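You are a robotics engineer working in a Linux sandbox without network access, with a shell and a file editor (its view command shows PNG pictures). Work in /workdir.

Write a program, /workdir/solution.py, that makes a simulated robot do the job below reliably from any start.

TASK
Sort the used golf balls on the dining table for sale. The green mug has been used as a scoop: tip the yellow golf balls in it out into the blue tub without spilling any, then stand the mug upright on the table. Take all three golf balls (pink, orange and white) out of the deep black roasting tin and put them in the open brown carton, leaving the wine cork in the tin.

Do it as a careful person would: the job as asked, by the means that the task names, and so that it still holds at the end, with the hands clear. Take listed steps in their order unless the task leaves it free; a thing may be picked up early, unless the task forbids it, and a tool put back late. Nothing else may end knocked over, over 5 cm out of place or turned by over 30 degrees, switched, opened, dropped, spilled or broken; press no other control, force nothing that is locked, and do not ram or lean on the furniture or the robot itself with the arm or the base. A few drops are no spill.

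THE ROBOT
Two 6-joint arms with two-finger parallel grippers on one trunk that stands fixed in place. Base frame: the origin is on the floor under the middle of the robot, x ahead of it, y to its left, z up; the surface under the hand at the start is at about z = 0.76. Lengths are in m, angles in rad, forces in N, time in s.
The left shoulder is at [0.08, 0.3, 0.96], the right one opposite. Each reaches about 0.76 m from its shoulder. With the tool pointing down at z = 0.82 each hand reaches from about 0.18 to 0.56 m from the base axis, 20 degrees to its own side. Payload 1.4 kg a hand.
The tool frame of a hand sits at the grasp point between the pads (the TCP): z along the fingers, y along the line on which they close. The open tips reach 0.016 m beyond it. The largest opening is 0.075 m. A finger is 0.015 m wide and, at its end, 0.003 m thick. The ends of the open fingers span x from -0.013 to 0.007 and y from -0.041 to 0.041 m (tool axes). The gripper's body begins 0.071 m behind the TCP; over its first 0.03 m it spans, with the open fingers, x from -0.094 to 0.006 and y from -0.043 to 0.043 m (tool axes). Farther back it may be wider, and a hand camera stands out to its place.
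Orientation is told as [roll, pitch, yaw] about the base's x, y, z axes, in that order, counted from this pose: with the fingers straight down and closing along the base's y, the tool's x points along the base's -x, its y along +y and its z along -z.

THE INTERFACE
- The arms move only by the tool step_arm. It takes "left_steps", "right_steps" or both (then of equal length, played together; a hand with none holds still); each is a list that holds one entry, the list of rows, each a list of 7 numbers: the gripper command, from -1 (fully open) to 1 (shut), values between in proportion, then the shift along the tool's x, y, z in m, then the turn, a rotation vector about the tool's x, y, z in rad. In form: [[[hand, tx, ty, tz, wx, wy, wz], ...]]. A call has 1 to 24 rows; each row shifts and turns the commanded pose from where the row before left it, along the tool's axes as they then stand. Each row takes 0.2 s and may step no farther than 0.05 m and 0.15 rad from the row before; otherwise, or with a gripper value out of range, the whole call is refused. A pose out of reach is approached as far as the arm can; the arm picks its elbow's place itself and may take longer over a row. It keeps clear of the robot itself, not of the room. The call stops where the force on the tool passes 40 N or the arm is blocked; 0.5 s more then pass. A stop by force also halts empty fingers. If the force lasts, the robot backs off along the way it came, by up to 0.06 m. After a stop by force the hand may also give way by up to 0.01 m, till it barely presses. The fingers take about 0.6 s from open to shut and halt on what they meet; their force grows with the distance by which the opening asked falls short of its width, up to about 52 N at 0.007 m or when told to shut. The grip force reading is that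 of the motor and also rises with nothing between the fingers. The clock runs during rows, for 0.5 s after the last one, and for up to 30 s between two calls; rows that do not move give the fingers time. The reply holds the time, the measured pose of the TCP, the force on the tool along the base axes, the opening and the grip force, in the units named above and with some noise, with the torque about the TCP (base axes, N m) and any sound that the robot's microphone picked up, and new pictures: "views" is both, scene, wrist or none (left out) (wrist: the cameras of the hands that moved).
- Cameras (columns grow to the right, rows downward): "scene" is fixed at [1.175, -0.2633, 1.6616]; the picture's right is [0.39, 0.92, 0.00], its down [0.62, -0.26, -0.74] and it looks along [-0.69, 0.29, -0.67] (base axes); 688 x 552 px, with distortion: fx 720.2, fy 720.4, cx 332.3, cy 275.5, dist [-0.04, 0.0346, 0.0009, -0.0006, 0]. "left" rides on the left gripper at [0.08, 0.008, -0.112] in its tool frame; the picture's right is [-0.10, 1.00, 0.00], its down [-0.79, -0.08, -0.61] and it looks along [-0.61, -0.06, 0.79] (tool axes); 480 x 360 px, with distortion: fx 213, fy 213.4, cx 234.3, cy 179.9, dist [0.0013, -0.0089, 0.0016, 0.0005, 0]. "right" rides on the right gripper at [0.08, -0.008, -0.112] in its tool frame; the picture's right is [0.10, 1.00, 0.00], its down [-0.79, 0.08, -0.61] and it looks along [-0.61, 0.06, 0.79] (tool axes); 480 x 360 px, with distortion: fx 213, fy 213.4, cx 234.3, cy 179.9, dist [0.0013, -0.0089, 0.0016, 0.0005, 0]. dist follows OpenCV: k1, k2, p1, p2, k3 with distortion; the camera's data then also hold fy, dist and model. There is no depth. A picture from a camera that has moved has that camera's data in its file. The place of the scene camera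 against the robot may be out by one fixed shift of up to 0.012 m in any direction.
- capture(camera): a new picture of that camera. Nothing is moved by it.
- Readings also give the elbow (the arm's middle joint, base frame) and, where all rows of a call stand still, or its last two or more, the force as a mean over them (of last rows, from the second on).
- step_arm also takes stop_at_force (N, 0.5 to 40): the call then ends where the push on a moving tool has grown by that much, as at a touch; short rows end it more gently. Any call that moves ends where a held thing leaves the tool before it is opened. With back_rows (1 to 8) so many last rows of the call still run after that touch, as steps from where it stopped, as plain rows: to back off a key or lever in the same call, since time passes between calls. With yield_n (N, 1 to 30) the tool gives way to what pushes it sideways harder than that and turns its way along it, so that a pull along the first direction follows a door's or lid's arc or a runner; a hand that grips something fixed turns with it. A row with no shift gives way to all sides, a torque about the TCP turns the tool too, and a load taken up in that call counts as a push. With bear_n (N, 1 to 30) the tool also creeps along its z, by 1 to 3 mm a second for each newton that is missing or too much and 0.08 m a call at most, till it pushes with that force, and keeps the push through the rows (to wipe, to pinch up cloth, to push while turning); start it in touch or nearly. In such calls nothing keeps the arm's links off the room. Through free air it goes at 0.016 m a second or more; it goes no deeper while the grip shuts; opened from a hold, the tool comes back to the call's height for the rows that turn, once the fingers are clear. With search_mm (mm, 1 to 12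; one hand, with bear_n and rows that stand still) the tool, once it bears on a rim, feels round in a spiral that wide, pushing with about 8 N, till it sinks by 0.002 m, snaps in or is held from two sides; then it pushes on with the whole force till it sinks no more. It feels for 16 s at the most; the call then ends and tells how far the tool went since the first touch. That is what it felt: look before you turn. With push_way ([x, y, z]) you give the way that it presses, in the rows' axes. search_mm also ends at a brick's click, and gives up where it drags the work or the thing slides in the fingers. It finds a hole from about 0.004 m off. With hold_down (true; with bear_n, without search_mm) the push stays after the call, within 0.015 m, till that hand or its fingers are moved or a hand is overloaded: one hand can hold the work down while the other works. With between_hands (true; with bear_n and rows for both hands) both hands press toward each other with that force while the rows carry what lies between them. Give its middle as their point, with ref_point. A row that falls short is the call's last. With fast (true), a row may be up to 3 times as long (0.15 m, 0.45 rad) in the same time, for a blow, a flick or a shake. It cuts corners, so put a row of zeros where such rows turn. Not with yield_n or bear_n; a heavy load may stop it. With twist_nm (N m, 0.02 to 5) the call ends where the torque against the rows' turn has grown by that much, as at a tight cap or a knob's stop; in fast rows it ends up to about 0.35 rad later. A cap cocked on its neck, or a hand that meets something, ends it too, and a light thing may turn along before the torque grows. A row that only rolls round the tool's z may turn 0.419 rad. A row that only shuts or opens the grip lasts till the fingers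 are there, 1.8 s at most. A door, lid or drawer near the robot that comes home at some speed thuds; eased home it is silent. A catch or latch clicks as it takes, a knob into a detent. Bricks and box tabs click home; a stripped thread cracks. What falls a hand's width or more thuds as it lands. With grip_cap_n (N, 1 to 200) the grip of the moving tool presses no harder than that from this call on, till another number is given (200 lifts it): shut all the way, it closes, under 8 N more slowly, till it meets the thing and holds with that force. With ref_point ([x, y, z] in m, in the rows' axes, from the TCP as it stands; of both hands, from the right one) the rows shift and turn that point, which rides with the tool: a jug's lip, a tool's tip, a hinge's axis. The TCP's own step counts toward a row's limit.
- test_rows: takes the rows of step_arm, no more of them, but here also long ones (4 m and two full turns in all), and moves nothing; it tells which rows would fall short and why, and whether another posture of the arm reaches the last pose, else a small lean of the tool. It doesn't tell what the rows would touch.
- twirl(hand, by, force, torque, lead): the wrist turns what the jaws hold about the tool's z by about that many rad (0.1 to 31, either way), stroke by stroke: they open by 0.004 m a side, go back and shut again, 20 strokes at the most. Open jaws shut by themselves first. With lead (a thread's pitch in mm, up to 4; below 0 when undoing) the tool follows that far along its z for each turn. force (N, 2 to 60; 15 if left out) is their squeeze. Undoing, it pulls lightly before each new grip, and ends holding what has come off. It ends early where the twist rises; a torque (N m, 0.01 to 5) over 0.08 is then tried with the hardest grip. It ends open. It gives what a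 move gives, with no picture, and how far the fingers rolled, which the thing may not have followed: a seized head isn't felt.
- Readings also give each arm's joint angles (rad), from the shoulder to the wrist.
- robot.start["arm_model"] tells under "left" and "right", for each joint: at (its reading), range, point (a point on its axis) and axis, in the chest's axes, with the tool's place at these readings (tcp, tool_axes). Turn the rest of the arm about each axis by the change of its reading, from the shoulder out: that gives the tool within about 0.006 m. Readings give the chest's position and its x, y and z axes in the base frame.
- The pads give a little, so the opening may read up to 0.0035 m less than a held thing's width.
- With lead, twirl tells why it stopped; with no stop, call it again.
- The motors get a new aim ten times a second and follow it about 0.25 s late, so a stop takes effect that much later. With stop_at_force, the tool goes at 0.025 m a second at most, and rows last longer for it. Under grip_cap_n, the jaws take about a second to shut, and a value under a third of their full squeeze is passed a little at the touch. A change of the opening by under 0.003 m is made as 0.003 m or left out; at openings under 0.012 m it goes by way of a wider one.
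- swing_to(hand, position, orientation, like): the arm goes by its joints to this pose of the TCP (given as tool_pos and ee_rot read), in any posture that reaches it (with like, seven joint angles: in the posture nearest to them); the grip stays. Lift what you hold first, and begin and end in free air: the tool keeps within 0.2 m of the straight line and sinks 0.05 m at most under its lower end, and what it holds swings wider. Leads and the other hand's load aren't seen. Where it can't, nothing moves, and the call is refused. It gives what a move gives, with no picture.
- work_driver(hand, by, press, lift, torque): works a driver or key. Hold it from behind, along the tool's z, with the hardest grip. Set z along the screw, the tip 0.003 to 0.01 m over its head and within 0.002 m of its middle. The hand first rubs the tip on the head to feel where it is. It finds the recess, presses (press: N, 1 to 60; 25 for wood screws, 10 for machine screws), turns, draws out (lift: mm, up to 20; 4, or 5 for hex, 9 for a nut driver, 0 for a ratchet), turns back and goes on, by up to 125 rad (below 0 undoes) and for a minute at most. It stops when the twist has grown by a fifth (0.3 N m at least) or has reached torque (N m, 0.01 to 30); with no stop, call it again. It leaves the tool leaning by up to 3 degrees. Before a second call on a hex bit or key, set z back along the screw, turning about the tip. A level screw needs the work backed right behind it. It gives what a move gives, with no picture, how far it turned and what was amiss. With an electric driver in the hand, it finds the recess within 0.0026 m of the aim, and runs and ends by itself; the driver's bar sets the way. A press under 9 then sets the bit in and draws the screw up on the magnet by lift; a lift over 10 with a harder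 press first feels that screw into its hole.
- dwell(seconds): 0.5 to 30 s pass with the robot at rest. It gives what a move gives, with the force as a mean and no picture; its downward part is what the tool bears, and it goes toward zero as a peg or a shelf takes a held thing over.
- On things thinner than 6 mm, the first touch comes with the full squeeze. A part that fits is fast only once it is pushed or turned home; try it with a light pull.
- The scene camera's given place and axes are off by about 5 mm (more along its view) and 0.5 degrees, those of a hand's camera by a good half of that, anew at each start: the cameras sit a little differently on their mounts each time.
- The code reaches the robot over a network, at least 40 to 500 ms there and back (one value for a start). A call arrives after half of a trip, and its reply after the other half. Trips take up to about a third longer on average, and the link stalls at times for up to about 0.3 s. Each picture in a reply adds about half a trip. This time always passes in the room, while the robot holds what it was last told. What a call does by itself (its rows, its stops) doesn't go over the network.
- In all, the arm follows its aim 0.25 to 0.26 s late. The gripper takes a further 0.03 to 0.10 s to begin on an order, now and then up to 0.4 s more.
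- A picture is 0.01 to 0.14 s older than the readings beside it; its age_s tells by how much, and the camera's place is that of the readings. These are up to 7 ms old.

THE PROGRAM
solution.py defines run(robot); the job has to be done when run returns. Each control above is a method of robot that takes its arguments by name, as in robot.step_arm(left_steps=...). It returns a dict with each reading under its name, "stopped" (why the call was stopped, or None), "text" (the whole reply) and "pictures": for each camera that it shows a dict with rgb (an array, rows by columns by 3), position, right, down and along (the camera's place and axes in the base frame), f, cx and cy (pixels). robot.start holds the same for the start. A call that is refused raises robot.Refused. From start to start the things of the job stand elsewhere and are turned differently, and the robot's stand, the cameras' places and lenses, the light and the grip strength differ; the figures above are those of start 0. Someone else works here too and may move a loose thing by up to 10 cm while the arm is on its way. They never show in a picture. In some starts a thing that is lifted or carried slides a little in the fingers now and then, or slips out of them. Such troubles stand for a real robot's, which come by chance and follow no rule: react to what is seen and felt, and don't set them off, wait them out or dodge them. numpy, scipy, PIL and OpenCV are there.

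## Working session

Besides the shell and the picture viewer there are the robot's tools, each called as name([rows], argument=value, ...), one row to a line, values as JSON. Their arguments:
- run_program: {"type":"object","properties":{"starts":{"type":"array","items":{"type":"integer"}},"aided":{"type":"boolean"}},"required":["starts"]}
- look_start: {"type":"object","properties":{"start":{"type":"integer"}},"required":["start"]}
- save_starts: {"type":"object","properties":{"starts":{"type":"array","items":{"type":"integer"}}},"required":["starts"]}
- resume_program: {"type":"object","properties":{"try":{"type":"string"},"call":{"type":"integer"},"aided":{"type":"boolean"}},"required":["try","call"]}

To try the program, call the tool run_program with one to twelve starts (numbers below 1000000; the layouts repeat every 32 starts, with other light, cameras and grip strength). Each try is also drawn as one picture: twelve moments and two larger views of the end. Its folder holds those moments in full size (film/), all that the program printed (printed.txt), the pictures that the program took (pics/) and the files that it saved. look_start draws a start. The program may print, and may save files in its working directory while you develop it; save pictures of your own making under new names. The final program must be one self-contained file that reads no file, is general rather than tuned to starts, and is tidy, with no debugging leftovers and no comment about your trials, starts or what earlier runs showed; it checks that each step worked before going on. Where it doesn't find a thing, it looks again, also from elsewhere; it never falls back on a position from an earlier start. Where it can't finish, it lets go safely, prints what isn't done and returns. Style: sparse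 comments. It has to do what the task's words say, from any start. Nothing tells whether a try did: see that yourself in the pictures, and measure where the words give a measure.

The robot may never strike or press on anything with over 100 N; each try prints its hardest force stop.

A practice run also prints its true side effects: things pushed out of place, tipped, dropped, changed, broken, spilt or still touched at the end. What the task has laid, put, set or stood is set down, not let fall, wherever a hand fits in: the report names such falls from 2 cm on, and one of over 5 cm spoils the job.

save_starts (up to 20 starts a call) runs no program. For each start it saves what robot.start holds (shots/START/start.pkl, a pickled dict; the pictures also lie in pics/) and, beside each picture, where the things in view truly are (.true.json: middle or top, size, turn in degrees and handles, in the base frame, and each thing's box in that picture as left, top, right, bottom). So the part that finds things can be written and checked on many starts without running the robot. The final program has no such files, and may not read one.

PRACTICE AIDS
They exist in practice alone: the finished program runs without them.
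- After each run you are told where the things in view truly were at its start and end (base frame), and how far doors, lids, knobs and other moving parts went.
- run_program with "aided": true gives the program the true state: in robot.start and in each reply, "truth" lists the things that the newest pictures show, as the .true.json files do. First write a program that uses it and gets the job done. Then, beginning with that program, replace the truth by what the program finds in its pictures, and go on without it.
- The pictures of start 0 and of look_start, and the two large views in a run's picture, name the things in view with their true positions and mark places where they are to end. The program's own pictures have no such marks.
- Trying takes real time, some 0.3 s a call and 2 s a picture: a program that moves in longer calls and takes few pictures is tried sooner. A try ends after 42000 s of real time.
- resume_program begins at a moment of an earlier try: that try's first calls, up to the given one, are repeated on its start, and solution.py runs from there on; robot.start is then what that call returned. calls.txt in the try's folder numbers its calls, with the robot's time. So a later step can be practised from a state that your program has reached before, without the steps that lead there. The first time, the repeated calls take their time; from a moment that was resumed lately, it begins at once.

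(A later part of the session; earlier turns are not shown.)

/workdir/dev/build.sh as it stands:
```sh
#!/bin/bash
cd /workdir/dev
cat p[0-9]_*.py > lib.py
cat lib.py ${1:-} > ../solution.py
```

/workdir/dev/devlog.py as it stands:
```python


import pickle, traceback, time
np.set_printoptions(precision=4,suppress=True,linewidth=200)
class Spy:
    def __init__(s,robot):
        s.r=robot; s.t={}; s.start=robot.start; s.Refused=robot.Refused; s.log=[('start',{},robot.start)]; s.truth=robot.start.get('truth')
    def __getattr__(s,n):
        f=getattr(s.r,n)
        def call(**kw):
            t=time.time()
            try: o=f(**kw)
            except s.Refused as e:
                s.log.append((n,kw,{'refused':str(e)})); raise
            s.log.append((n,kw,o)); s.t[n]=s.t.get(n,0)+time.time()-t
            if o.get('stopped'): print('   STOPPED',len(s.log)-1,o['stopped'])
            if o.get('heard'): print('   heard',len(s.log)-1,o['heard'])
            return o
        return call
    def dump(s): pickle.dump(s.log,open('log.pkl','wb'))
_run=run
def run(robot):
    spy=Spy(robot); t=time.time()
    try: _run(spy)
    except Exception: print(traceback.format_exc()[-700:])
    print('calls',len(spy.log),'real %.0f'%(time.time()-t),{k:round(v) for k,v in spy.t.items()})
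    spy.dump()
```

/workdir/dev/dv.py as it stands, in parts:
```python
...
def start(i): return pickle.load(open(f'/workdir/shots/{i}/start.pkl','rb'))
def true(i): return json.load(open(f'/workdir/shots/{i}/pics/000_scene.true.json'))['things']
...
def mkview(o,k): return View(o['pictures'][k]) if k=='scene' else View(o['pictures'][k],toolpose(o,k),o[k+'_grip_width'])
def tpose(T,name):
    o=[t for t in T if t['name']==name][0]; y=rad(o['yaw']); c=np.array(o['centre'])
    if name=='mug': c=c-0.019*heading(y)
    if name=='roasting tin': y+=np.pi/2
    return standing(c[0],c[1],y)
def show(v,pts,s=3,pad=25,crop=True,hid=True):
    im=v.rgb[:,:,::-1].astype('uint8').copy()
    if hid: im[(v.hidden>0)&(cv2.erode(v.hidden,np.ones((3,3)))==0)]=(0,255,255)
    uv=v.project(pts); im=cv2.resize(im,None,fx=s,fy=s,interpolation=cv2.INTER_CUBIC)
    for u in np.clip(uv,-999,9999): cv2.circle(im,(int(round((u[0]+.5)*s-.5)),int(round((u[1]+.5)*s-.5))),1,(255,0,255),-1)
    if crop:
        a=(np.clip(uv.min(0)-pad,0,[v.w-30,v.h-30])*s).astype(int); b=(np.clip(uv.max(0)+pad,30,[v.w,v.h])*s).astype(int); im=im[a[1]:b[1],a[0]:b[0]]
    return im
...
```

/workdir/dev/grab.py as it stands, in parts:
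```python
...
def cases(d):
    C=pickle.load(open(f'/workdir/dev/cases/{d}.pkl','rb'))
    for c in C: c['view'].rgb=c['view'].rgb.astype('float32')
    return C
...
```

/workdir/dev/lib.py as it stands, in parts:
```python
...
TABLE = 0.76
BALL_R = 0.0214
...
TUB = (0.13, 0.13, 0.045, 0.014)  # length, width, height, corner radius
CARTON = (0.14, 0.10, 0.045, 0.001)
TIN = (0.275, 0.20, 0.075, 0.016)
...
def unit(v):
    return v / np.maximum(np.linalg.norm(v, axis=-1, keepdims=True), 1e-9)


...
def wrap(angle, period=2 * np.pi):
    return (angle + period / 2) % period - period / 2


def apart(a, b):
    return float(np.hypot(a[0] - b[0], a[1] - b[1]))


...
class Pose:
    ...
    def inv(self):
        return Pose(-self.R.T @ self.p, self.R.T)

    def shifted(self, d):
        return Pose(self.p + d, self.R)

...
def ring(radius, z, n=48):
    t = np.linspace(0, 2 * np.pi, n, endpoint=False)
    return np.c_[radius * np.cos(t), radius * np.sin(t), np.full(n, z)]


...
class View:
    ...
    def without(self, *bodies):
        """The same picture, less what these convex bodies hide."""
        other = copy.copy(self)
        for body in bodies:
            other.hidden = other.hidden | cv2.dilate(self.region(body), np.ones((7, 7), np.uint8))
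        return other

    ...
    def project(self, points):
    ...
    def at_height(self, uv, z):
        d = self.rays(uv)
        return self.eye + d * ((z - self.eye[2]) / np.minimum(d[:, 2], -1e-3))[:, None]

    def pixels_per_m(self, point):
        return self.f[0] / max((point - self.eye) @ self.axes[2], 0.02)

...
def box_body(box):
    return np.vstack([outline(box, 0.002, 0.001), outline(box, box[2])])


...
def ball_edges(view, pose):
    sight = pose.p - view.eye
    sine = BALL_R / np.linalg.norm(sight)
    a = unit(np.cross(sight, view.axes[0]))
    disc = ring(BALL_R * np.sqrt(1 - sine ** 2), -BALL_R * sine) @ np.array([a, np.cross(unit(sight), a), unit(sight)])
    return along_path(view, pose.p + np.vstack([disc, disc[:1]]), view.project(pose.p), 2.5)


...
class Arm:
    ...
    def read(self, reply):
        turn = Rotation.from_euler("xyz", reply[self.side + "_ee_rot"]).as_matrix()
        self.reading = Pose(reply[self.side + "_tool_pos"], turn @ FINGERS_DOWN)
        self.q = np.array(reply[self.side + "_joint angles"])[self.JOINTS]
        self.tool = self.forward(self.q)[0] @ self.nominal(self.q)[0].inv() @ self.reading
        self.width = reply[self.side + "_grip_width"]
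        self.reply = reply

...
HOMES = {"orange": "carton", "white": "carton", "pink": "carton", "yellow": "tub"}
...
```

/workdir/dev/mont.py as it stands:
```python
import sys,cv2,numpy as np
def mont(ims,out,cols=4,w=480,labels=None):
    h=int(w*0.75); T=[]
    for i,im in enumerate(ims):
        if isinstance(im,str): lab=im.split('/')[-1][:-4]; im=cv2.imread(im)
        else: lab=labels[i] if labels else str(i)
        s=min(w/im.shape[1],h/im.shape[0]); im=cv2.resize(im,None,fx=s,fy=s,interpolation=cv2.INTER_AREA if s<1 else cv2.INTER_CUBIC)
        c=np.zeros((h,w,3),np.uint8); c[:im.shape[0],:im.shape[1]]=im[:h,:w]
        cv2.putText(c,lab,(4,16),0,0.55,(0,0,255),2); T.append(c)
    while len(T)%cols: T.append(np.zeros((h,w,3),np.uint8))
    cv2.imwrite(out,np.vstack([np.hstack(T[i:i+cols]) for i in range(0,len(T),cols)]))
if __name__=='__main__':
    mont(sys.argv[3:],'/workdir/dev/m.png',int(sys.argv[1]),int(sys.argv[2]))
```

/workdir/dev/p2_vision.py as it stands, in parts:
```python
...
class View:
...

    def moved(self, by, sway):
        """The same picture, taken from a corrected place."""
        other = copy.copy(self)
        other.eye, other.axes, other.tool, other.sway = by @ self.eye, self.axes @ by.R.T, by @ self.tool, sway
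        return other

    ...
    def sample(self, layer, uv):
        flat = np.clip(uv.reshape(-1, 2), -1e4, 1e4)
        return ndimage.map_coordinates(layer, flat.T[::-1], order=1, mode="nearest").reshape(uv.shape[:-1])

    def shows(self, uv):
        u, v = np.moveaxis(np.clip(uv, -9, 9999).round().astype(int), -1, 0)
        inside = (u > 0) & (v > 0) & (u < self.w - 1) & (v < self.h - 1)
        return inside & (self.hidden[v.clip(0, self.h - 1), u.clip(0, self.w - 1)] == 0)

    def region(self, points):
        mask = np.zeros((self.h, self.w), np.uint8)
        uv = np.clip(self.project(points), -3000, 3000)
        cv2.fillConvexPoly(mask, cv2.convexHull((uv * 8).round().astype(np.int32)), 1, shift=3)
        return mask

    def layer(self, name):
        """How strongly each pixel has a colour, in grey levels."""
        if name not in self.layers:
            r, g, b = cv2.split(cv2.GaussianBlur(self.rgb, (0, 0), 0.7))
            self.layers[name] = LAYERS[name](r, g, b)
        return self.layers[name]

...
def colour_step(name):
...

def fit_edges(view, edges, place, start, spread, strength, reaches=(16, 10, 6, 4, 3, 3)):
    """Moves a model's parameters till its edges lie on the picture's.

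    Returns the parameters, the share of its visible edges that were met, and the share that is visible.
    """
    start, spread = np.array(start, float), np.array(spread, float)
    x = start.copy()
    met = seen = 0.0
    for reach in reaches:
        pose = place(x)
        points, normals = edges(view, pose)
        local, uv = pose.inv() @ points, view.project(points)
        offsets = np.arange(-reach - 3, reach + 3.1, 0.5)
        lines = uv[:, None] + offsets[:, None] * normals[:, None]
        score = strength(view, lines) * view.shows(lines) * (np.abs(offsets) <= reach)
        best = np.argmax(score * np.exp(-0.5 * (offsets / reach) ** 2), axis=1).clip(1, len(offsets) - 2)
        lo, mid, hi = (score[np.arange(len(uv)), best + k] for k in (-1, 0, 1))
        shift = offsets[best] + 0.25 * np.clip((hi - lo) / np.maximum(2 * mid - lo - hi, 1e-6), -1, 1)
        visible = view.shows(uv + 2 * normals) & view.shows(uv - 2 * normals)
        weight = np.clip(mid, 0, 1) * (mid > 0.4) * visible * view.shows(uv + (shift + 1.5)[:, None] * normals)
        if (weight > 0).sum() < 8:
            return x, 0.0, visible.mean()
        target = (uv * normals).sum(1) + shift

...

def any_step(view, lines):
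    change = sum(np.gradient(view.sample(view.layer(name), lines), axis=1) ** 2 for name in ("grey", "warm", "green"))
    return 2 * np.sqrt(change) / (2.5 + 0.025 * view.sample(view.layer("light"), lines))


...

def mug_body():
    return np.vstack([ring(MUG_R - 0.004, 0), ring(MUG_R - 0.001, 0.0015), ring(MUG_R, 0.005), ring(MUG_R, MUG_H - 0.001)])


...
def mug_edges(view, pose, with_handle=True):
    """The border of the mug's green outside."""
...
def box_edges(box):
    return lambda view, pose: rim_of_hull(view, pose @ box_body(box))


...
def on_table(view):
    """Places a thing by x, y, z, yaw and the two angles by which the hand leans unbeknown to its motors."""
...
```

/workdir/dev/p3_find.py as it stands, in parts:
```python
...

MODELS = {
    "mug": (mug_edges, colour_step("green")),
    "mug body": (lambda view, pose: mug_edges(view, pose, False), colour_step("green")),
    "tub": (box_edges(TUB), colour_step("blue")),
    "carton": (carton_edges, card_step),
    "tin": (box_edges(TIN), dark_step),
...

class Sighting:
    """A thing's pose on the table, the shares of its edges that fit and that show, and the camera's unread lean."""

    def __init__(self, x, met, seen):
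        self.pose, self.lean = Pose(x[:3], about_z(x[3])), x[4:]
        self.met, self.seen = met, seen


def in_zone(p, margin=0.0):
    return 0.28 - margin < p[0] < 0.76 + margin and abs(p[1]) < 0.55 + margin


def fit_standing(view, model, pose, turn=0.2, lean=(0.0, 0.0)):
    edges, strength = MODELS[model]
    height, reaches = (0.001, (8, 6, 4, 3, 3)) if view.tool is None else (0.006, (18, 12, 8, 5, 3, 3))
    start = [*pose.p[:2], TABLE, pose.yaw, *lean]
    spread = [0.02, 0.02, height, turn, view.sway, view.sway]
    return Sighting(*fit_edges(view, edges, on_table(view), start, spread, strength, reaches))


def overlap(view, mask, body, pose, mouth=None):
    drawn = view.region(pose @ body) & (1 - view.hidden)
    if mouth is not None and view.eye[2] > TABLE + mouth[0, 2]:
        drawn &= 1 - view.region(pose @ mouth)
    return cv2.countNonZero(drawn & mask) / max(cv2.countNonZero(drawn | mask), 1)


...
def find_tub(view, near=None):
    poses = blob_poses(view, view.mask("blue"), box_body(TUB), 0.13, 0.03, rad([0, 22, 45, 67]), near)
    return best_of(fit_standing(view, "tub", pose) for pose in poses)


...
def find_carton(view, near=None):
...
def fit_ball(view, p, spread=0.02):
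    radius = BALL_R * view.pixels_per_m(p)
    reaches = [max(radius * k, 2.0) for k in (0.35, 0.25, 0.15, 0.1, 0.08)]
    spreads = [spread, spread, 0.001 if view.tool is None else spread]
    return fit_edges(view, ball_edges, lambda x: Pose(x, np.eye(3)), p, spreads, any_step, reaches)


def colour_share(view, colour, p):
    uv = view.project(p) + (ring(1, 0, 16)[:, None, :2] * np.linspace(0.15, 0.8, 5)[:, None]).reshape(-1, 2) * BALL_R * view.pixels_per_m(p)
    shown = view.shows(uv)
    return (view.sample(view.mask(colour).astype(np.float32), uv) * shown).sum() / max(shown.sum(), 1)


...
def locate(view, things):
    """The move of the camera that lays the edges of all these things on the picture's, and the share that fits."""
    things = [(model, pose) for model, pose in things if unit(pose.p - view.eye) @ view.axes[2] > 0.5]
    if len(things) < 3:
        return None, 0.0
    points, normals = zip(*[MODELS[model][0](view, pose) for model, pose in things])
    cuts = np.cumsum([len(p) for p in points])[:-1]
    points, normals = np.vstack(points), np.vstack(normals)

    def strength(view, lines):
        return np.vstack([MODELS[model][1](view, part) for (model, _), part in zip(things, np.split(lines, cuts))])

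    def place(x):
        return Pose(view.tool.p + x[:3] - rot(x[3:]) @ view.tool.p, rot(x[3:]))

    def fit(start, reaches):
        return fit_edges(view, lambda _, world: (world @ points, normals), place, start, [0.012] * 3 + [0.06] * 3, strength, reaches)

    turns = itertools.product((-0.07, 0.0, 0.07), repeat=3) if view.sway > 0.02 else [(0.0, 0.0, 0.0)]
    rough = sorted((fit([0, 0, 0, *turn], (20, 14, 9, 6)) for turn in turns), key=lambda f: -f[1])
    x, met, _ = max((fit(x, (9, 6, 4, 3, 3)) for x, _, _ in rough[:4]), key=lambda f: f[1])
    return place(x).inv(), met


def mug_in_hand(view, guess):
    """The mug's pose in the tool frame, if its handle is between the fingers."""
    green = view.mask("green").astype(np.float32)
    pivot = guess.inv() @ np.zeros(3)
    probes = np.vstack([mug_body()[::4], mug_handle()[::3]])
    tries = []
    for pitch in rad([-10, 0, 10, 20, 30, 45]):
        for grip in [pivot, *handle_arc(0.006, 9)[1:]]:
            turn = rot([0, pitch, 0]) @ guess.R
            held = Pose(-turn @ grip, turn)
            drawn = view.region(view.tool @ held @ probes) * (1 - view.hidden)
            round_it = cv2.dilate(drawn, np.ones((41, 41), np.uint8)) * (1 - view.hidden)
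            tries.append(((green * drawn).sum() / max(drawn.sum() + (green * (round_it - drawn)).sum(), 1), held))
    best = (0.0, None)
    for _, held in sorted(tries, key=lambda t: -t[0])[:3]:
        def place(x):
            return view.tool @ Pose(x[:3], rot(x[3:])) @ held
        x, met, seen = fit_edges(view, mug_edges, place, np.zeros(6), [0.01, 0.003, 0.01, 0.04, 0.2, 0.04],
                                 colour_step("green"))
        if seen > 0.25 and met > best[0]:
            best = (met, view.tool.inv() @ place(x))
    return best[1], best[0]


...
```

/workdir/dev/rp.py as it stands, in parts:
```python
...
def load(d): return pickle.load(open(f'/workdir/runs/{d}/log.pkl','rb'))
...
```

```bash
cd /workdir/dev && cat > t13.py <<'E'
from dv import *
from grab import *
ims=[];lab=[]
for d,ii in (('009_start15',(13,15,19,22)),('009_start10',(15,17,21,24)),('009_start3',range(12,26))):
  log=load(d); C=cases(d)
  for c,n in zip(C,C[1:]):
    if c['i'] in ii and len(ims)<12:
        v=c['view']; ims.append(v.rgb[:,:,::-1].astype('uint8')); lab.append(f"{d[4:]} {c['i']} w{c['width']:.4f}")
        if n['held'] is not None:
            g=n['held'].inv(); print(d,c['i'],'tcp in mug',(g.p*1e3).round(1),'lean',np.degrees(np.arccos(-g.R[2,2])).round(1))
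  for i in range(14,26):
      o=log[i][2]
      if 'right_force' in o: print(i,o['right_force'],o['right_grip_width'],o['right_grip_force'],o['right_tool_pos'])
mont(ims,'m.png',4,400,lab)
E
python3 t13.py
```

```text
009_start15 15 tcp in mug [56. -0. 56.] lean 55.0
009_start15 19 tcp in mug [56.2 -1.7 70.7] lean 73.5
009_start15 22 tcp in mug [58.8 -1.9 69.3] lean 76.0
14 [-2.6, 0.0, 2.2] 0.0299 0.1 [0.509, -0.3309, 0.8137]
16 [-2.8, -0.5, 2.1] 0.0126 58.6 [0.5097, -0.3304, 0.814]
17 [-2.5, -0.2, -0.5] 0.0126 57.4 [0.5109, -0.3301, 0.8154]
18 [0.1, -0.7, -6.5] 0.0137 57.8 [0.5211, -0.3318, 0.8532]
20 [1.2, -0.5, -1.3] 0.0137 58.2 [0.533, -0.2903, 0.8845]
21 [-0.6, -0.8, -7.6] 0.0137 58.8 [0.5353, -0.2707, 0.8956]
23 [-3.5, -3.0, -2.7] 0.0137 57.8 [0.5383, -0.2347, 0.9029]
24 [0.0, -0.2, -0.9] 0.0137 57.4 [0.5365, -0.2352, 0.8992]
009_start10 17 tcp in mug [56. -0. 56.] lean 55.0
009_start10 21 tcp in mug [55.9 -0.3 60.9] lean 50.8
009_start10 24 tcp in mug [55.5 -0.5 60.5] lean 50.8
14 [-3.5, 0.7, 1.8] 0.04 0.2 [0.5279, -0.2288, 0.8253]
16 [-2.9, 0.8, 0.9] 0.0301 0.1 [0.5385, -0.2307, 0.8195]
18 [-3.1, 0.5, 2.5] 0.0124 54.1 [0.539, -0.2302, 0.8202]
19 [-1.3, 0.7, -1.2] 0.0124 54.1 [0.541, -0.231, 0.8227]
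20 [0.0, 0.7, -7.1] 0.0124 53.9 [0.5382, -0.2318, 0.8416]
22 [-6.9, -1.9, -3.9] 0.0124 53.5 [0.6205, -0.1249, 0.8862]
23 [-7.5, -2.0, -5.6] 0.0124 53.9 [0.6151, -0.1067, 0.8959]
25 [-12.0, -7.5, -4.9] 0.0124 54.1 [0.6124, -0.0778, 0.9074]
009_start3 16 tcp in mug [56. -0. 56.] lean 55.0
009_start3 20 tcp in mug [58.4 -1.9 58.9] lean 51.2
009_start3 24 tcp in mug [58.7 -1.9 58.5] lean 51.7
14 [-2.7, -0.9, 1.8] 0.0299 0.1 [0.528, -0.2354, 0.8088]
15 [-4.3, -0.4, 1.5] 0.0299 0.1 [0.5286, -0.2379, 0.8086]
17 [-2.5, 0.2, 1.9] 0.0126 51.9 [0.5285, -0.2374, 0.8083]
18 [-0.7, 0.7, -4.5] 0.0126 52.3 [0.53, -0.2379, 0.8101]
19 [-0.3, -0.1, -7.2] 0.0126 51.9 [0.5297, -0.2373, 0.8326]
21 [-1.0, 0.3, -4.2] 0.0126 52.1 [0.5814, -0.1976, 0.8661]
22 [0.4, -0.8, -6.6] 0.0126 52.0 [0.5783, -0.1821, 0.8753]
23 [7.8, 0.4, -4.8] 0.0126 52.2 [0.5769, -0.1804, 0.8757]
25 [-5.4, -3.3, -3.4] 0.0126 52.0 [0.5815, -0.1512, 0.8866]
```

View /workdir/dev/m.png

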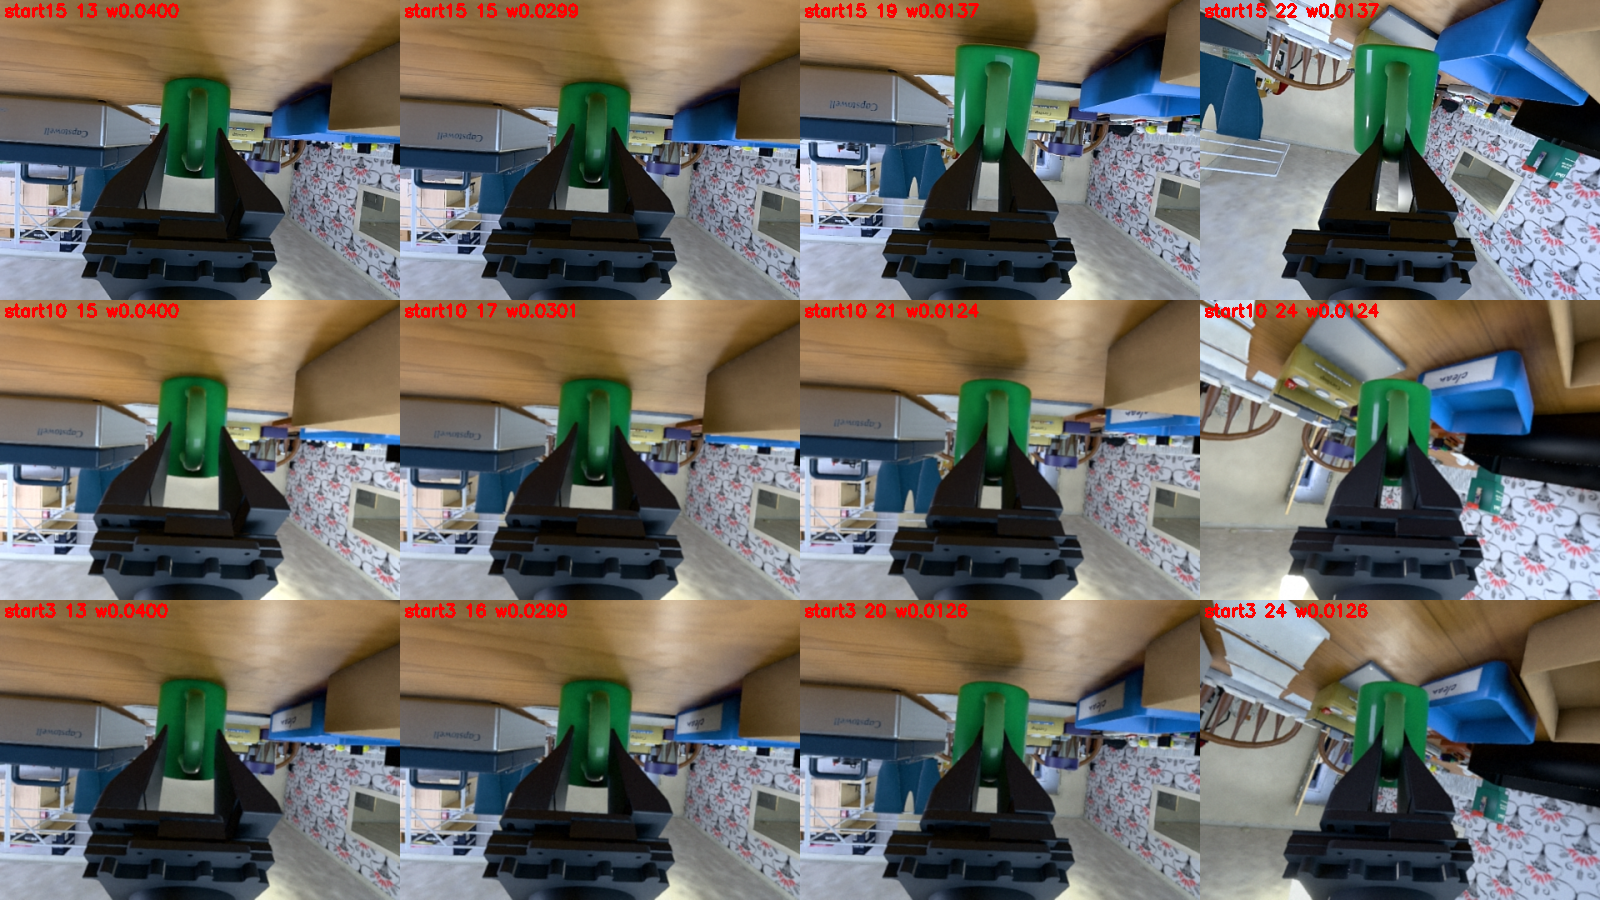

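```bash
cd /workdir/dev && python3 - <<'E'
s=open('p2_vision.py').read()
old=s[s.index('def fit_edges'):s.index('def any_step')]
new=old.replace("def fit_edges(view, edges, place, start, spread, strength, reaches=(16, 10, 6, 4, 3, 3)):","def fit_edges(view, model, place, start, spread, reaches=(16, 10, 6, 4, 3, 3)):")
new=new.replace("""        points, normals = edges(view, pose)
""","""        points, normals = zip(*[edges(view, pose) for edges, _ in model])
        cuts = np.cumsum([len(p) for p in points])[:-1]
        points, normals = np.vstack(points), np.vstack(normals)
""")
new=new.replace("""        score = strength(view, lines) * view.shows(lines) * (np.abs(offsets) <= reach)
""","""        score = np.vstack([strength(view, part) for (_, strength), part in zip(model, np.split(lines, cuts))])
        score *= view.shows(lines) * (np.abs(offsets) <= reach)
""")
s=s.replace(old,new)
s=s.replace('''def mug_body():''','''def card_border(view, lines):
    red = view.sample(view.layer("red"), lines)
    return any_step(view, lines) * np.roll(view.sample(view.layer("warm"), lines) > 0.2 * red + 3, 4, axis=1)


def mug_body():''')
s=s.replace('''    def moved(self, by, sway):''','''    def within(self, mouth):
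        """The same picture, as far as it shows through an opening."""
        other = copy.copy(self)
        other.hidden = self.hidden | (1 - self.region(mouth))
        return other

    def moved(self, by, sway):''')
open('p2_vision.py','w').write(s)
s=open('p3_find.py').read()
s=s.replace(s[s.index('MODELS = {'):s.index('class Sighting')],'''MODELS = {  # each thing's edges, and how they look
    "mug": [(mug_edges, colour_step("green"))],
    "mug body": [(lambda view, pose: mug_edges(view, pose, False), colour_step("green"))],
    "tub": [(box_edges(TUB), colour_step("blue"))],
    "carton": [(carton_edges, card_step), (box_edges(CARTON), card_border)],
    "tin": [(box_edges(TIN), dark_step)],
    "ball": [(ball_edges, any_step)],
}


''')
s=s.replace("    edges, strength = MODELS[model]\n","").replace("fit_edges(view, edges, on_table(view), start, spread, strength, reaches)","fit_edges(view, MODELS[model], on_table(view), start, spread, reaches)")
s=s.replace("fit_edges(view, ball_edges, lambda x: Pose(x, np.eye(3)), p, spreads, any_step, reaches)","fit_edges(view, MODELS[\"ball\"], lambda x: Pose(x, np.eye(3)), p, spreads, reaches)")
s=s.replace('''    points, normals = zip(*[MODELS[model][0](view, pose) for model, pose in things])
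    cuts = np.cumsum([len(p) for p in points])[:-1]
    points, normals = np.vstack(points), np.vstack(normals)

    def strength(view, lines):
        return np.vstack([MODELS[model][1](view, part) for (model, _), part in zip(things, np.split(lines, cuts))])
''','''    scene = [(lambda _, world, drawn=edges(view, pose): (world @ drawn[0], drawn[1]), strength)
             for model, pose in things for edges, strength in MODELS[model]]
''')
s=s.replace("fit_edges(view, lambda _, world: (world @ points, normals), place, start, [0.012] * 3 + [0.06] * 3, strength, reaches)","fit_edges(view, scene, place, start, [0.012] * 3 + [0.06] * 3, reaches)")
s=s.replace('''fit_edges(view, mug_edges, place, np.zeros(6), [0.01, 0.003, 0.01, 0.04, 0.2, 0.04],
                                 colour_step("green"))''','''fit_edges(view, MODELS["mug"], place, np.zeros(6), [0.01, 0.003, 0.01, 0.04, 0.2, 0.04])''')
open('p3_find.py','w').write(s)
E
./build.sh devlog.py; cat > t12.py <<'E'
from dv import *
from grab import *
ims=[];lab=[]
rng=np.random.default_rng(0)
full=MODELS['carton']
for d in sys.argv[1:]:
  C=cases(d); off=C[0]['places']; 
  for c in C:
    v=c['view']
    if c['side']!='left' or not any(t['name']=='sale carton' for t in c['truth']): continue
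    t=tpose(c['truth'],'sale carton')
    if apart(v.tool.p,t.p)>.2: continue
    base=fit_standing(C[0]['view'],'carton',tpose(C[0]['truth'],'sale carton').shifted(find_tub(C[0]['view']).pose.p-tpose(C[0]['truth'],'clean-ball tub').p)).pose.p-tpose(C[0]['truth'],'sale carton').p
    t=t.shifted(base); print(d,c['i'],'dist %.2f'%np.linalg.norm(v.eye-t.p))
    for name,m in (('rim',full[:1]),('both',full)):
        MODELS['carton']=m; out=[]
        for k in range(4):
            dd=np.array([[0,0,0],[.009,0,0],[-.006,.007,0],[-.006,-.007,0]])[k]
            s=fit_standing(v,'carton',t.shifted(dd),.05); out.append(f"{((s.pose.p-t.p)*1e3).round().astype(int)} {np.degrees(s.lean).round().astype(int)} {s.met:.2f}")
            if k==0 and name=='both':
                P=on_table(v)(np.r_[s.pose.p,s.pose.yaw,s.lean]); ims.append(show(v,np.vstack([e(v,P)[0] for e,_ in m]),2,30)); lab.append(f"{c['i']} {s.met:.2f}")
        print('  ',name,' | '.join(out))
mont(ims[:16],'m.png',4,400,lab)
E
python3 t12.py 009_start15 009_start3 009_start10; cat t3.py | head -30
```

```text
009_start15 51 dist 0.31
   rim [-6 -2  2] [ 2 -2] 0.80 | [-6 -2  2] [ 2 -2] 0.80 | [-6 -2  2] [ 2 -2] 0.80 | [-6 -2  2] [ 2 -2] 0.80
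   both [-9 -3  8] [ 0 -1] 0.74 | [-12  -1  -7] [3 3] 0.54 | [-9 -3  8] [ 0 -1] 0.75 | [-9 -3  8] [ 0 -1] 0.75
009_start15 63 dist 0.15
   rim [ 1 -1  2] [ 0 -1] 0.75 | [ 1 -1  2] [ 0 -1] 0.75 | [-13   0   2] [ 0 -1] 0.65 | [ 0 -1  2] [ 0 -1] 0.75
   both [ 2 -2  2] [ 1 -1] 0.80 | [ 2 -2  2] [ 1 -1] 0.80 | [-8  1  1] [1 4] 0.51 | [ 2 -2  2] [ 1 -1] 0.80
009_start15 68 dist 0.17
   rim [3 2 4] [ 2 -3] 0.72 | [3 3 4] [ 2 -3] 0.69 | [-10   6   3] [ 3 -1] 0.65 | [-10  -8  -2] [1 2] 0.64
   both [ 2 -2  3] [ 1 -1] 0.80 | [ 2 -2  3] [ 1 -1] 0.80 | [ 2 -2  3] [ 1 -1] 0.80 | [-7 -5  4] [-1  0] 0.59
009_start15 81 dist 0.22
   rim [2 1 1] [ 1 -1] 0.86 | [1 5 8] [-1  0] 0.87 | [  4 -10 -14] [ 1 -1] 0.92 | [2 0 0] [ 1 -1] 0.87
   both [1 0 1] [0 0] 0.74 | [1 0 1] [0 0] 0.74 | [1 0 1] [0 0] 0.74 | [1 0 0] [0 0] 0.75
009_start15 89 dist 0.21
   rim [-3 -5  0] [2 0] 0.76 | [-2 -5  0] [2 0] 0.79 | [-3 -5  0] [2 0] 0.76 | [-3 -5  0] [2 0] 0.76
   both [2 0 4] [ 0 -1] 0.73 | [3 0 4] [ 0 -1] 0.73 | [2 0 4] [ 0 -1] 0.73 | [2 0 4] [ 0 -1] 0.73
009_start15 109 dist 0.19
   rim [ 0 -3  2] [ 0 -3] 0.93 | [ 0 -2  2] [ 0 -3] 0.93 | [15  5 -9] [1 0] 0.87 | [ 0 -2  2] [ 0 -3] 0.93
   both [ 0 -2  2] [ 1 -1] 0.83 | [ 0 -2  2] [ 1 -1] 0.83 | [ 0 -2  2] [ 1 -1] 0.83 | [ 0 -2  2] [ 1 -1] 0.83
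009_start15 114 dist 0.18
   rim [ 3 -2  1] [ 1 -1] 0.80 | [ 2 -2  2] [ 1 -1] 0.76 | [-8 -5 -4] [ 3 -1] 0.77 | [-8 -5 -4] [ 3 -1] 0.77
   both [ 2 -1  3] [ 0 -3] 0.65 | [ 3 -3  2] [1 1] 0.52 | [-9  1  7] [0 1] 0.56 | [-9  1  7] [0 1] 0.57
009_start15 116 dist 0.26
   rim [ 8 -4 -4] [ 2 -4] 0.86 | [ 8 -5 -4] [ 2 -4] 0.85 | [ 8 -5 -4] [ 2 -4] 0.83 | [ 8 -4 -4] [ 2 -4] 0.85
   both [ 2 -2  5] [-1 -2] 0.86 | [ 2 -2  5] [-1 -2] 0.86 | [-6 -1  8] [-1 -2] 0.70 | [-1 -1  9] [-2 -3] 0.59
009_start15 120 dist 0.18
   rim [ 1 -1  2] [ 0 -3] 0.91 | [ 1 -1  2] [ 0 -3] 0.91 | [ 1 -1  2] [ 0 -3] 0.91 | [ 1 -1  2] [ 0 -3] 0.91
   both [1 1 3] [ 1 -1] 0.81 | [1 1 3] [ 1 -1] 0.81 | [1 1 3] [ 1 -1] 0.81 | [1 1 3] [ 1 -1] 0.81
009_start15 128 dist 0.20
   rim [-1 -1  4] [ 0 -2] 0.82 | [-1 -1  4] [ 0 -2] 0.82 | [-1 -1  4] [ 0 -2] 0.82 | [ 2 -5  1] [ 0 -2] 0.78
   both [-1 -1  3] [ 0 -1] 0.83 | [-1 -1  3] [ 0 -1] 0.83 | [-1 -1  3] [ 0 -1] 0.83 | [-1 -1  3] [ 0 -1] 0.83
009_start15 130 dist 0.27
   rim [10 -7 -7] [ 0 -1] 0.74 | [10 -8 -8] [ 0 -1] 0.78 | [10 -7 -7] [ 0 -1] 0.74 | [10 -7 -7] [ 0 -1] 0.76
   both [2 0 5] [ 0 -2] 0.79 | [2 0 4] [ 0 -2] 0.80 | [2 0 5] [ 0 -2] 0.78 | [2 0 5] [ 0 -2] 0.78
009_start3 53 dist 0.31
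   rim [-3  5  3] [ 1 -1] 0.79 | [-3  5  3] [ 1 -1] 0.79 | [-3  5  3] [ 1 -1] 0.79 | [-3  5  3] [ 1 -1] 0.79
   both [-5  5  4] [ 1 -1] 0.64 | [-5  4  4] [ 1 -1] 0.63 | [-5  5  4] [ 1 -1] 0.64 | [-4  5  3] [ 1 -1] 0.65
009_start3 71 dist 0.21
   rim [-1  2  4] [0 0] 0.93 | [-1  2  4] [0 0] 0.93 | [-1  2  4] [0 0] 0.93 | [  9  -8 -10] [0 0] 0.95
   both [0 3 3] [ 1 -1] 0.86 | [0 3 3] [ 1 -1] 0.86 | [0 3 3] [ 1 -1] 0.87 | [0 3 3] [ 1 -1] 0.88
009_start3 76 dist 0.18
   rim [-2 -1  2] [ 1 -1] 0.76 | [-2 -1  2] [ 1 -1] 0.76 | [-2 -1  2] [ 1 -1] 0.76 | [-2 -1  2] [ 1 -1] 0.76
   both [-2 -1  2] [1 0] 0.80 | [-2 -1  2] [1 0] 0.80 | [-2 -1  2] [1 0] 0.80 | [-2 -1  2] [1 0] 0.80
009_start3 82 dist 0.20
   rim [-16  -2   3] [0 0] 0.81 | [12 -3  3] [ 0 -1] 0.47 | [-9  3 -8] [-1  0] 0.77 | [-16  -7   1] [-1 -1] 0.80
   both [ 0 -1  3] [0 0] 0.82 | [ 9 -1  1] [ 1 -3] 0.62 | [ 0 -1  3] [0 0] 0.82 | [ 0 -1  3] [0 0] 0.83
009_start3 95 dist 0.17
   rim [-7 -7 -3] [-2 -1] 0.84 | [ 9 -3 -5] [2 0] 0.73 | [-7 -6 -3] [-2 -1] 0.82 | [-7 -6 -3] [-2 -1] 0.84
   both [-4  4  1] [0 0] 0.62 | [10 -8 -6] [ 0 -1] 0.61 | [-7 -2 -2] [-1  0] 0.54 | [-7 -3 -2] [-1  0] 0.55
009_start3 103 dist 0.19
   rim [-9 -1 -4] [1 0] 0.88 | [ 9  3 -1] [1 0] 0.65 | [-10  -1  -4] [1 0] 0.87 | [-10  -1  -4] [1 0] 0.87
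   both [-4  6  1] [0 0] 0.66 | [11  0 -3] [ 0 -2] 0.45 | [-7 -4 -6] [0 0] 0.55 | [-7 -7 -7] [-1  0] 0.62
009_start10 53 dist 0.31
   rim [ 10  -4 -21] [ 1 -2] 0.88 | [  7  -3 -17] [ 0 -1] 0.86 | [ 10  -4 -21] [ 1 -2] 0.87 | [  9  -3 -19] [ 1 -2] 0.89
   both [-4  4  3] [1 0] 0.65 | [-5  5 -2] [2 1] 0.69 | [-4  4  2] [1 0] 0.63 | [-4  4  3] [1 0] 0.62
009_start10 74 dist 0.20
   rim [-1  3  2] [ 0 -2] 0.89 | [-1  3  2] [ 0 -2] 0.89 | [-1  3  2] [ 0 -2] 0.89 | [ 5 -2 -5] [ 0 -1] 0.84
   both [-1  3  1] [ 0 -1] 0.88 | [-1  3  1] [ 0 -1] 0.88 | [-1  3  1] [ 0 -1] 0.88 | [-1  3  1] [ 0 -1] 0.88
009_start10 79 dist 0.22
   rim [ 3  0 -4] [ 0 -1] 0.81 | [ 3  0 -4] [ 0 -1] 0.80 | [ 3  0 -4] [ 0 -1] 0.80 | [  8  -5 -12] [ 0 -2] 0.82
   both [-1  3  1] [0 0] 0.85 | [-1  3  1] [0 0] 0.85 | [-1  3  1] [0 0] 0.85 | [ 0 -1 -2] [-1  1] 0.76
from dv import *
import time
for i in range(32):
    s=start(i); T=true(i); v=mkview(s,'scene'); line=f'{i:2d}'; t0=time.time()
    for name,f,per in(('mug',find_mug,360),('clean-ball tub',find_tub,90),('sale carton',find_carton,180),('roasting tin',find_tin,180)):
        r=f(v); m=tpose(T,name)
        line+=' | '+('NONE' if r is None else '%3d %3d %4d %.2f'%(*((r.pose.p-m.p)[:2]*1e3),np.degrees(wrap(r.pose.yaw-m.yaw,rad(per))),r.met))
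    balls=sorted([o['centre'] for o in T if 'golf' in o['name'] and abs(o['centre'][2]-.785)<.0005 and o['centre'][0]<.64 and o['centre'][1]>0])
    for c,b in zip(('orange','white','pink'),balls):
        r=find_balls(v,c); d=[p for p in r if apart(p,b)<.03]
        line+=f' | {c[0]}{len(r)} '+('%3d %3d'%tuple((d[0]-b)[:2]*1e3) if d else 'NONE')
    print(line,'%.1fs'%(time.time()-t0))
```

View /workdir/dev/m.png

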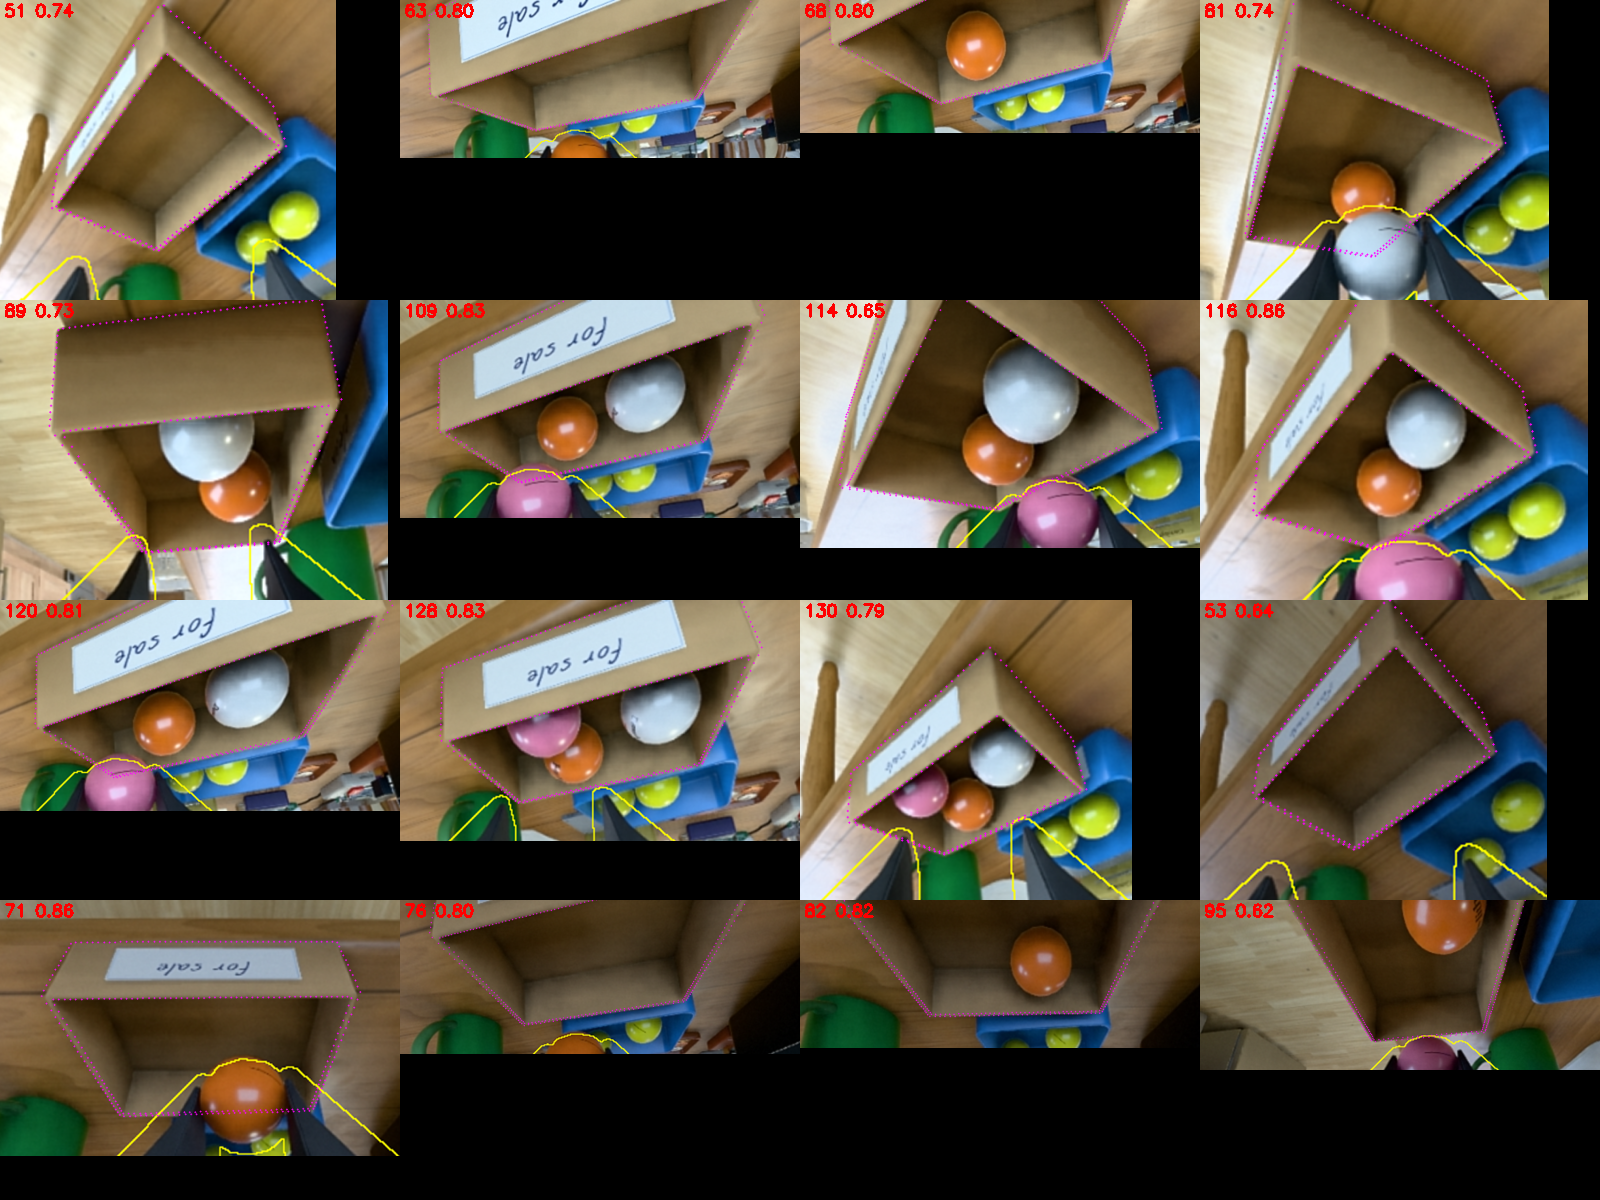

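```bash
cd /workdir/dev && python3 - <<'E'
s=open('p3_find.py').read()
s=s.replace('''def overlap(''','''def fit_again(view, model, pose):
    """Fits a thing at or close to the place where it was."""
    best = fit_standing(view, model, pose, 0.05)
    for shift in ring(0.01, 0.0, 5):
        if best.met < 0.78:
            best = max(best, fit_standing(view, model, pose.shifted(shift), 0.05), key=lambda s: s.met)
    return best


def overlap(''',1)
open('p3_find.py','w').write(s)
E
./build.sh devlog.py; cat > t14.py <<'E'
from dv import *
for i in range(32):
    s=start(i); T=true(i); v=mkview(s,'scene'); m=tpose(T,'sale carton'); r=find_carton(v); tub=find_tub(v); off=tub.pose.p-tpose(T,'clean-ball tub').p
    h=v.without(m@(box_body(CARTON)*[1.2,1.2,1])); f=find_carton(h)
    print(i,'NONE' if r is None else '%3d %3d %4d %.2f'%(*((r.pose.p-m.p-off)[:2]*1e3),np.degrees(wrap(r.pose.yaw-m.yaw,np.pi)),r.met), '' if f is None else f'FALSE {f.pose.p.round(2)} {f.met:.2f}',end=' | ')
E
python3 t14.py & cat > t15.py <<'E'
from dv import *
from grab import *
def cands(view,colour):
    z = TABLE + BALL_R + 0.003
    mask = cv2.morphologyEx(view.mask(colour), cv2.MORPH_CLOSE, np.ones((3, 3), np.uint8)) & (1 - view.hidden)
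    depth = cv2.GaussianBlur(cv2.distanceTransform(ndimage.binary_fill_holes(mask).astype(np.uint8), cv2.DIST_L2, 5), (0, 0), 1)
    v, u = np.nonzero((depth == ndimage.maximum_filter(depth, 7)) & (depth > 1.5)); found=[]
    for i in np.argsort(-depth[v, u])[:200]:
        p = view.at_height([u[i], v[i]], z)[0]
        if not in_zone(p): continue
        k=depth[v[i], u[i]] / (BALL_R * view.pixels_per_m(p))
        if not 0.35 < k < 1.45 or any(apart(p, f[0]) < 0.02 for f in found): continue
        p, met, seen = fit_ball(view, p); share = colour_share(view, colour, p)
        pts,n=ball_edges(view,Pose(p,np.eye(3))); uv=view.project(pts); c=view.project(p); o=c+(uv-c)*1.3; sh=view.shows(o)
        halo=(view.sample(view.mask(colour).astype('float32'),o)*sh).sum()/max(sh.sum(),1)
        if met>.5 and seen>.3 and share>.35 and abs(p[2]-z)<.04: found.append((p,met,seen,share,halo,k))
    return found
rows=[]
for d in sys.argv[1:]:
  C=cases(d); off=find_tub(C[0]['view']).pose.p-tpose(C[0]['truth'],'clean-ball tub').p
  for c in C:
    v=c['view']; B=[np.array(t['centre'])+off for t in c['truth'] if 'golf' in t['name']]
    if c['side']=='right' and c['held'] is not None: continue
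    for col in HOMES:
        for p,met,seen,share,halo,k in cands(v,col):
            ray=unit(p-v.eye); miss=min([np.linalg.norm(np.cross(b-v.eye,ray)) for b in B]+[9])
            rows.append((col,miss<.016,c['side']=='scene',met,seen,share,halo,k,p[2],d,c['i'],p,v))
pickle.dump([r[:-1] for r in rows],open('/tmp/rows.pkl','wb'))
for col in HOMES:
  for ok in (True,False):
    for sc in (True,False):
        R=np.array([r[3:9] for r in rows if r[:3]==(col,ok,sc)])
        if len(R): print(col,ok,'scene' if sc else 'hand',len(R),' '.join(f"{n} {np.percentile(R[:,j],[0,10,50,90,100]).round(2)}" for j,n in enumerate('met seen share halo k z'.split())))
E
python3 t15.py 009_start15 009_start3 009_start10 | sed 's/  */ /g'; wait
```

```text
orange True scene 18 met [1. 1. 1. 1. 1.] seen [0.45 1. 1. 1. 1. ] share [0.85 0.86 0.92 0.93 0.93] halo [0. 0. 0. 0. 0.] k [0.37 0.71 0.97 0.98 0.98] z [0.78 0.78 0.78 0.78 0.78]
orange True hand 31 met [0.58 0.78 1. 1. 1. ] seen [0.34 0.67 1. 1. 1. ] share [0.64 0.65 0.87 0.92 0.93] halo [0. 0. 0. 0.01 0.12] k [0.37 0.58 0.77 0.93 1.04] z [0.77 0.78 0.79 0.79 0.8 ]
orange False scene 28 met [0.7 0.74 0.87 0.95 1. ] seen [1. 1. 1. 1. 1.] share [0.35 0.36 0.76 0.99 1. ] halo [0.06 0.07 0.31 0.49 0.65] k [0.36 0.43 0.81 0.94 1.11] z [0.78 0.78 0.78 0.78 0.78]
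orange False hand 26 met [0.67 0.68 0.74 1. 1. ] seen [0.39 0.83 1. 1. 1. ] share [0.47 0.54 0.7 0.96 1. ] halo [0. 0. 0.2 0.38 0.57] k [0.35 0.36 0.44 0.77 1.03] z [0.76 0.77 0.79 0.8 0.8 ]
white True scene 18 met [1. 1. 1. 1. 1.] seen [1. 1. 1. 1. 1.] share [1. 1. 1. 1. 1.] halo [0. 0. 0. 0. 0.] k [0.89 0.89 0.9 0.91 0.92] z [0.78 0.78 0.78 0.78 0.78]
white True hand 30 met [0.51 0.75 1. 1. 1. ] seen [0.43 0.95 1. 1. 1. ] share [0.88 0.9 0.99 1. 1. ] halo [0. 0. 0. 0.28 0.47] k [0.68 0.78 0.9 0.96 0.99] z [0.77 0.78 0.79 0.79 0.8 ]
white False scene 82 met [0.52 0.61 0.75 0.91 1. ] seen [0.68 1. 1. 1. 1. ] share [0.37 0.44 0.61 1. 1. ] halo [0.03 0.07 0.14 0.51 0.76] k [0.36 0.37 0.47 0.94 1.22] z [0.78 0.78 0.78 0.78 0.78]
white False hand 309 met [0.51 0.54 0.68 0.87 1. ] seen [0.32 0.49 1. 1. 1. ] share [0.39 0.62 0.85 1. 1. ] halo [0. 0.08 0.31 0.56 0.9 ] k [0.35 0.38 0.58 1.07 1.43] z [0.74 0.77 0.78 0.8 0.82]
pink True scene 18 met [1. 1. 1. 1. 1.] seen [1. 1. 1. 1. 1.] share [0.95 0.96 0.96 0.98 0.99] halo [0. 0. 0. 0.01 0.01] k [0.97 0.98 0.99 1.01 1.01] z [0.78 0.78 0.78 0.78 0.78]
pink True hand 26 met [0.52 0.6 1. 1. 1. ] seen [0.51 1. 1. 1. 1. ] share [0.5 0.8 0.89 0.94 0.95] halo [0. 0. 0. 0.1 0.16] k [0.37 0.47 0.9 1.01 1.06] z [0.77 0.78 0.79 0.8 0.8 ]
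pink False scene 11 met [0.59 0.59 0.68 0.79 0.95] seen [1. 1. 1. 1. 1.] share [0.35 0.45 0.45 0.54 0.54] halo [0. 0. 0. 0. 0.] k [0.44 0.44 0.47 0.47 0.47] z [0.78 0.78 0.78 0.78 0.78]
pink False hand 6 met [0.54 0.55 0.81 1. 1. ] seen [0.61 0.67 1. 1. 1. ] share [0.68 0.68 0.85 0.96 0.97] halo [0. 0. 0. 0.08 0.11] k [0.41 0.41 0.56 1.05 1.1 ] z [0.78 0.78 0.78 0.8 0.81]
yellow True scene 21 met [0.71 0.83 1. 1. 1. ] seen [0.7 1. 1. 1. 1. ] share [0.59 0.69 0.87 0.91 0.93] halo [0. 0. 0.05 0.11 0.12] k [0.41 0.45 0.61 0.86 0.87] z [0.78 0.78 0.78 0.78 0.78]
yellow True hand 19 met [0.58 0.61 0.79 1. 1. ] seen [0.3 0.42 1. 1. 1. ] share [0.44 0.56 0.67 0.89 0.92] halo [0. 0. 0.08 0.14 0.2 ] k [0.37 0.39 0.45 0.64 0.68] z [0.76 0.76 0.78 0.79 0.79]
yellow False hand 4 met [0.65 0.65 0.71 0.78 0.78] seen [1. 1. 1. 1. 1.] share [0.6 0.61 0.66 0.76 0.79] halo [0. 0. 0. 0.02 0.03] k [0.36 0.36 0.38 0.43 0.45] z [0.75 0.75 0.76 0.77 0.78]
0  -1  -2    0 0.82  | 1  -1   0    0 0.95  | 2   0  -2    0 0.78  | 3   0  -2    0 0.91  | 4   0   0    0 0.80 FALSE [0.73 0.05 0.76] 0.74 | 5   0   2    0 0.83  | 6   0  -1    0 0.85 FALSE [0.42 0.45 0.76] 0.67 | 7   0   0    0 0.95 FALSE [0.71 0.03 0.76] 0.76 | 8  -2  -2    0 0.80 FALSE [0.71 0.07 0.76] 0.62 | 9  -1  -1    0 0.79  | 10   0  -2    0 0.83  | 11   0   1    0 0.91  | 12 NONE  | 13  -1  -1    0 0.88 FALSE [ 0.72 -0.04  0.76] 0.75 | 14   0   1    0 0.83 FALSE [ 0.7  -0.02  0.76] 0.66 | 15   0  -1    0 0.86  | 16   0  -1    0 0.89 FALSE [0.71 0.03 0.76] 0.62 | 17   1  -1    0 0.85  | 18  -1  -1    0 0.89  | 19   0   1    0 0.87  | 20   0   0    0 0.75  | 21   0   0    0 0.84  | 22   0  -1    0 0.86  | 23  -2   0    0 0.83  | 24   0  -2    0 0.86  | 25  -1  -1    0 0.88  | 26  -2   0    0 0.81  | 27   0   0    0 0.86 FALSE [0.73 0.12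 0.76] 0.63 | 28   1   0    0 0.69  | 29  -4  -1    0 0.85 FALSE [0.72 0.07 0.76] 0.65 | 30  -1  -1    0 0.97 FALSE [0.71 0.01 0.76] 0.64 | 31   0   0    0 0.73  | 
```

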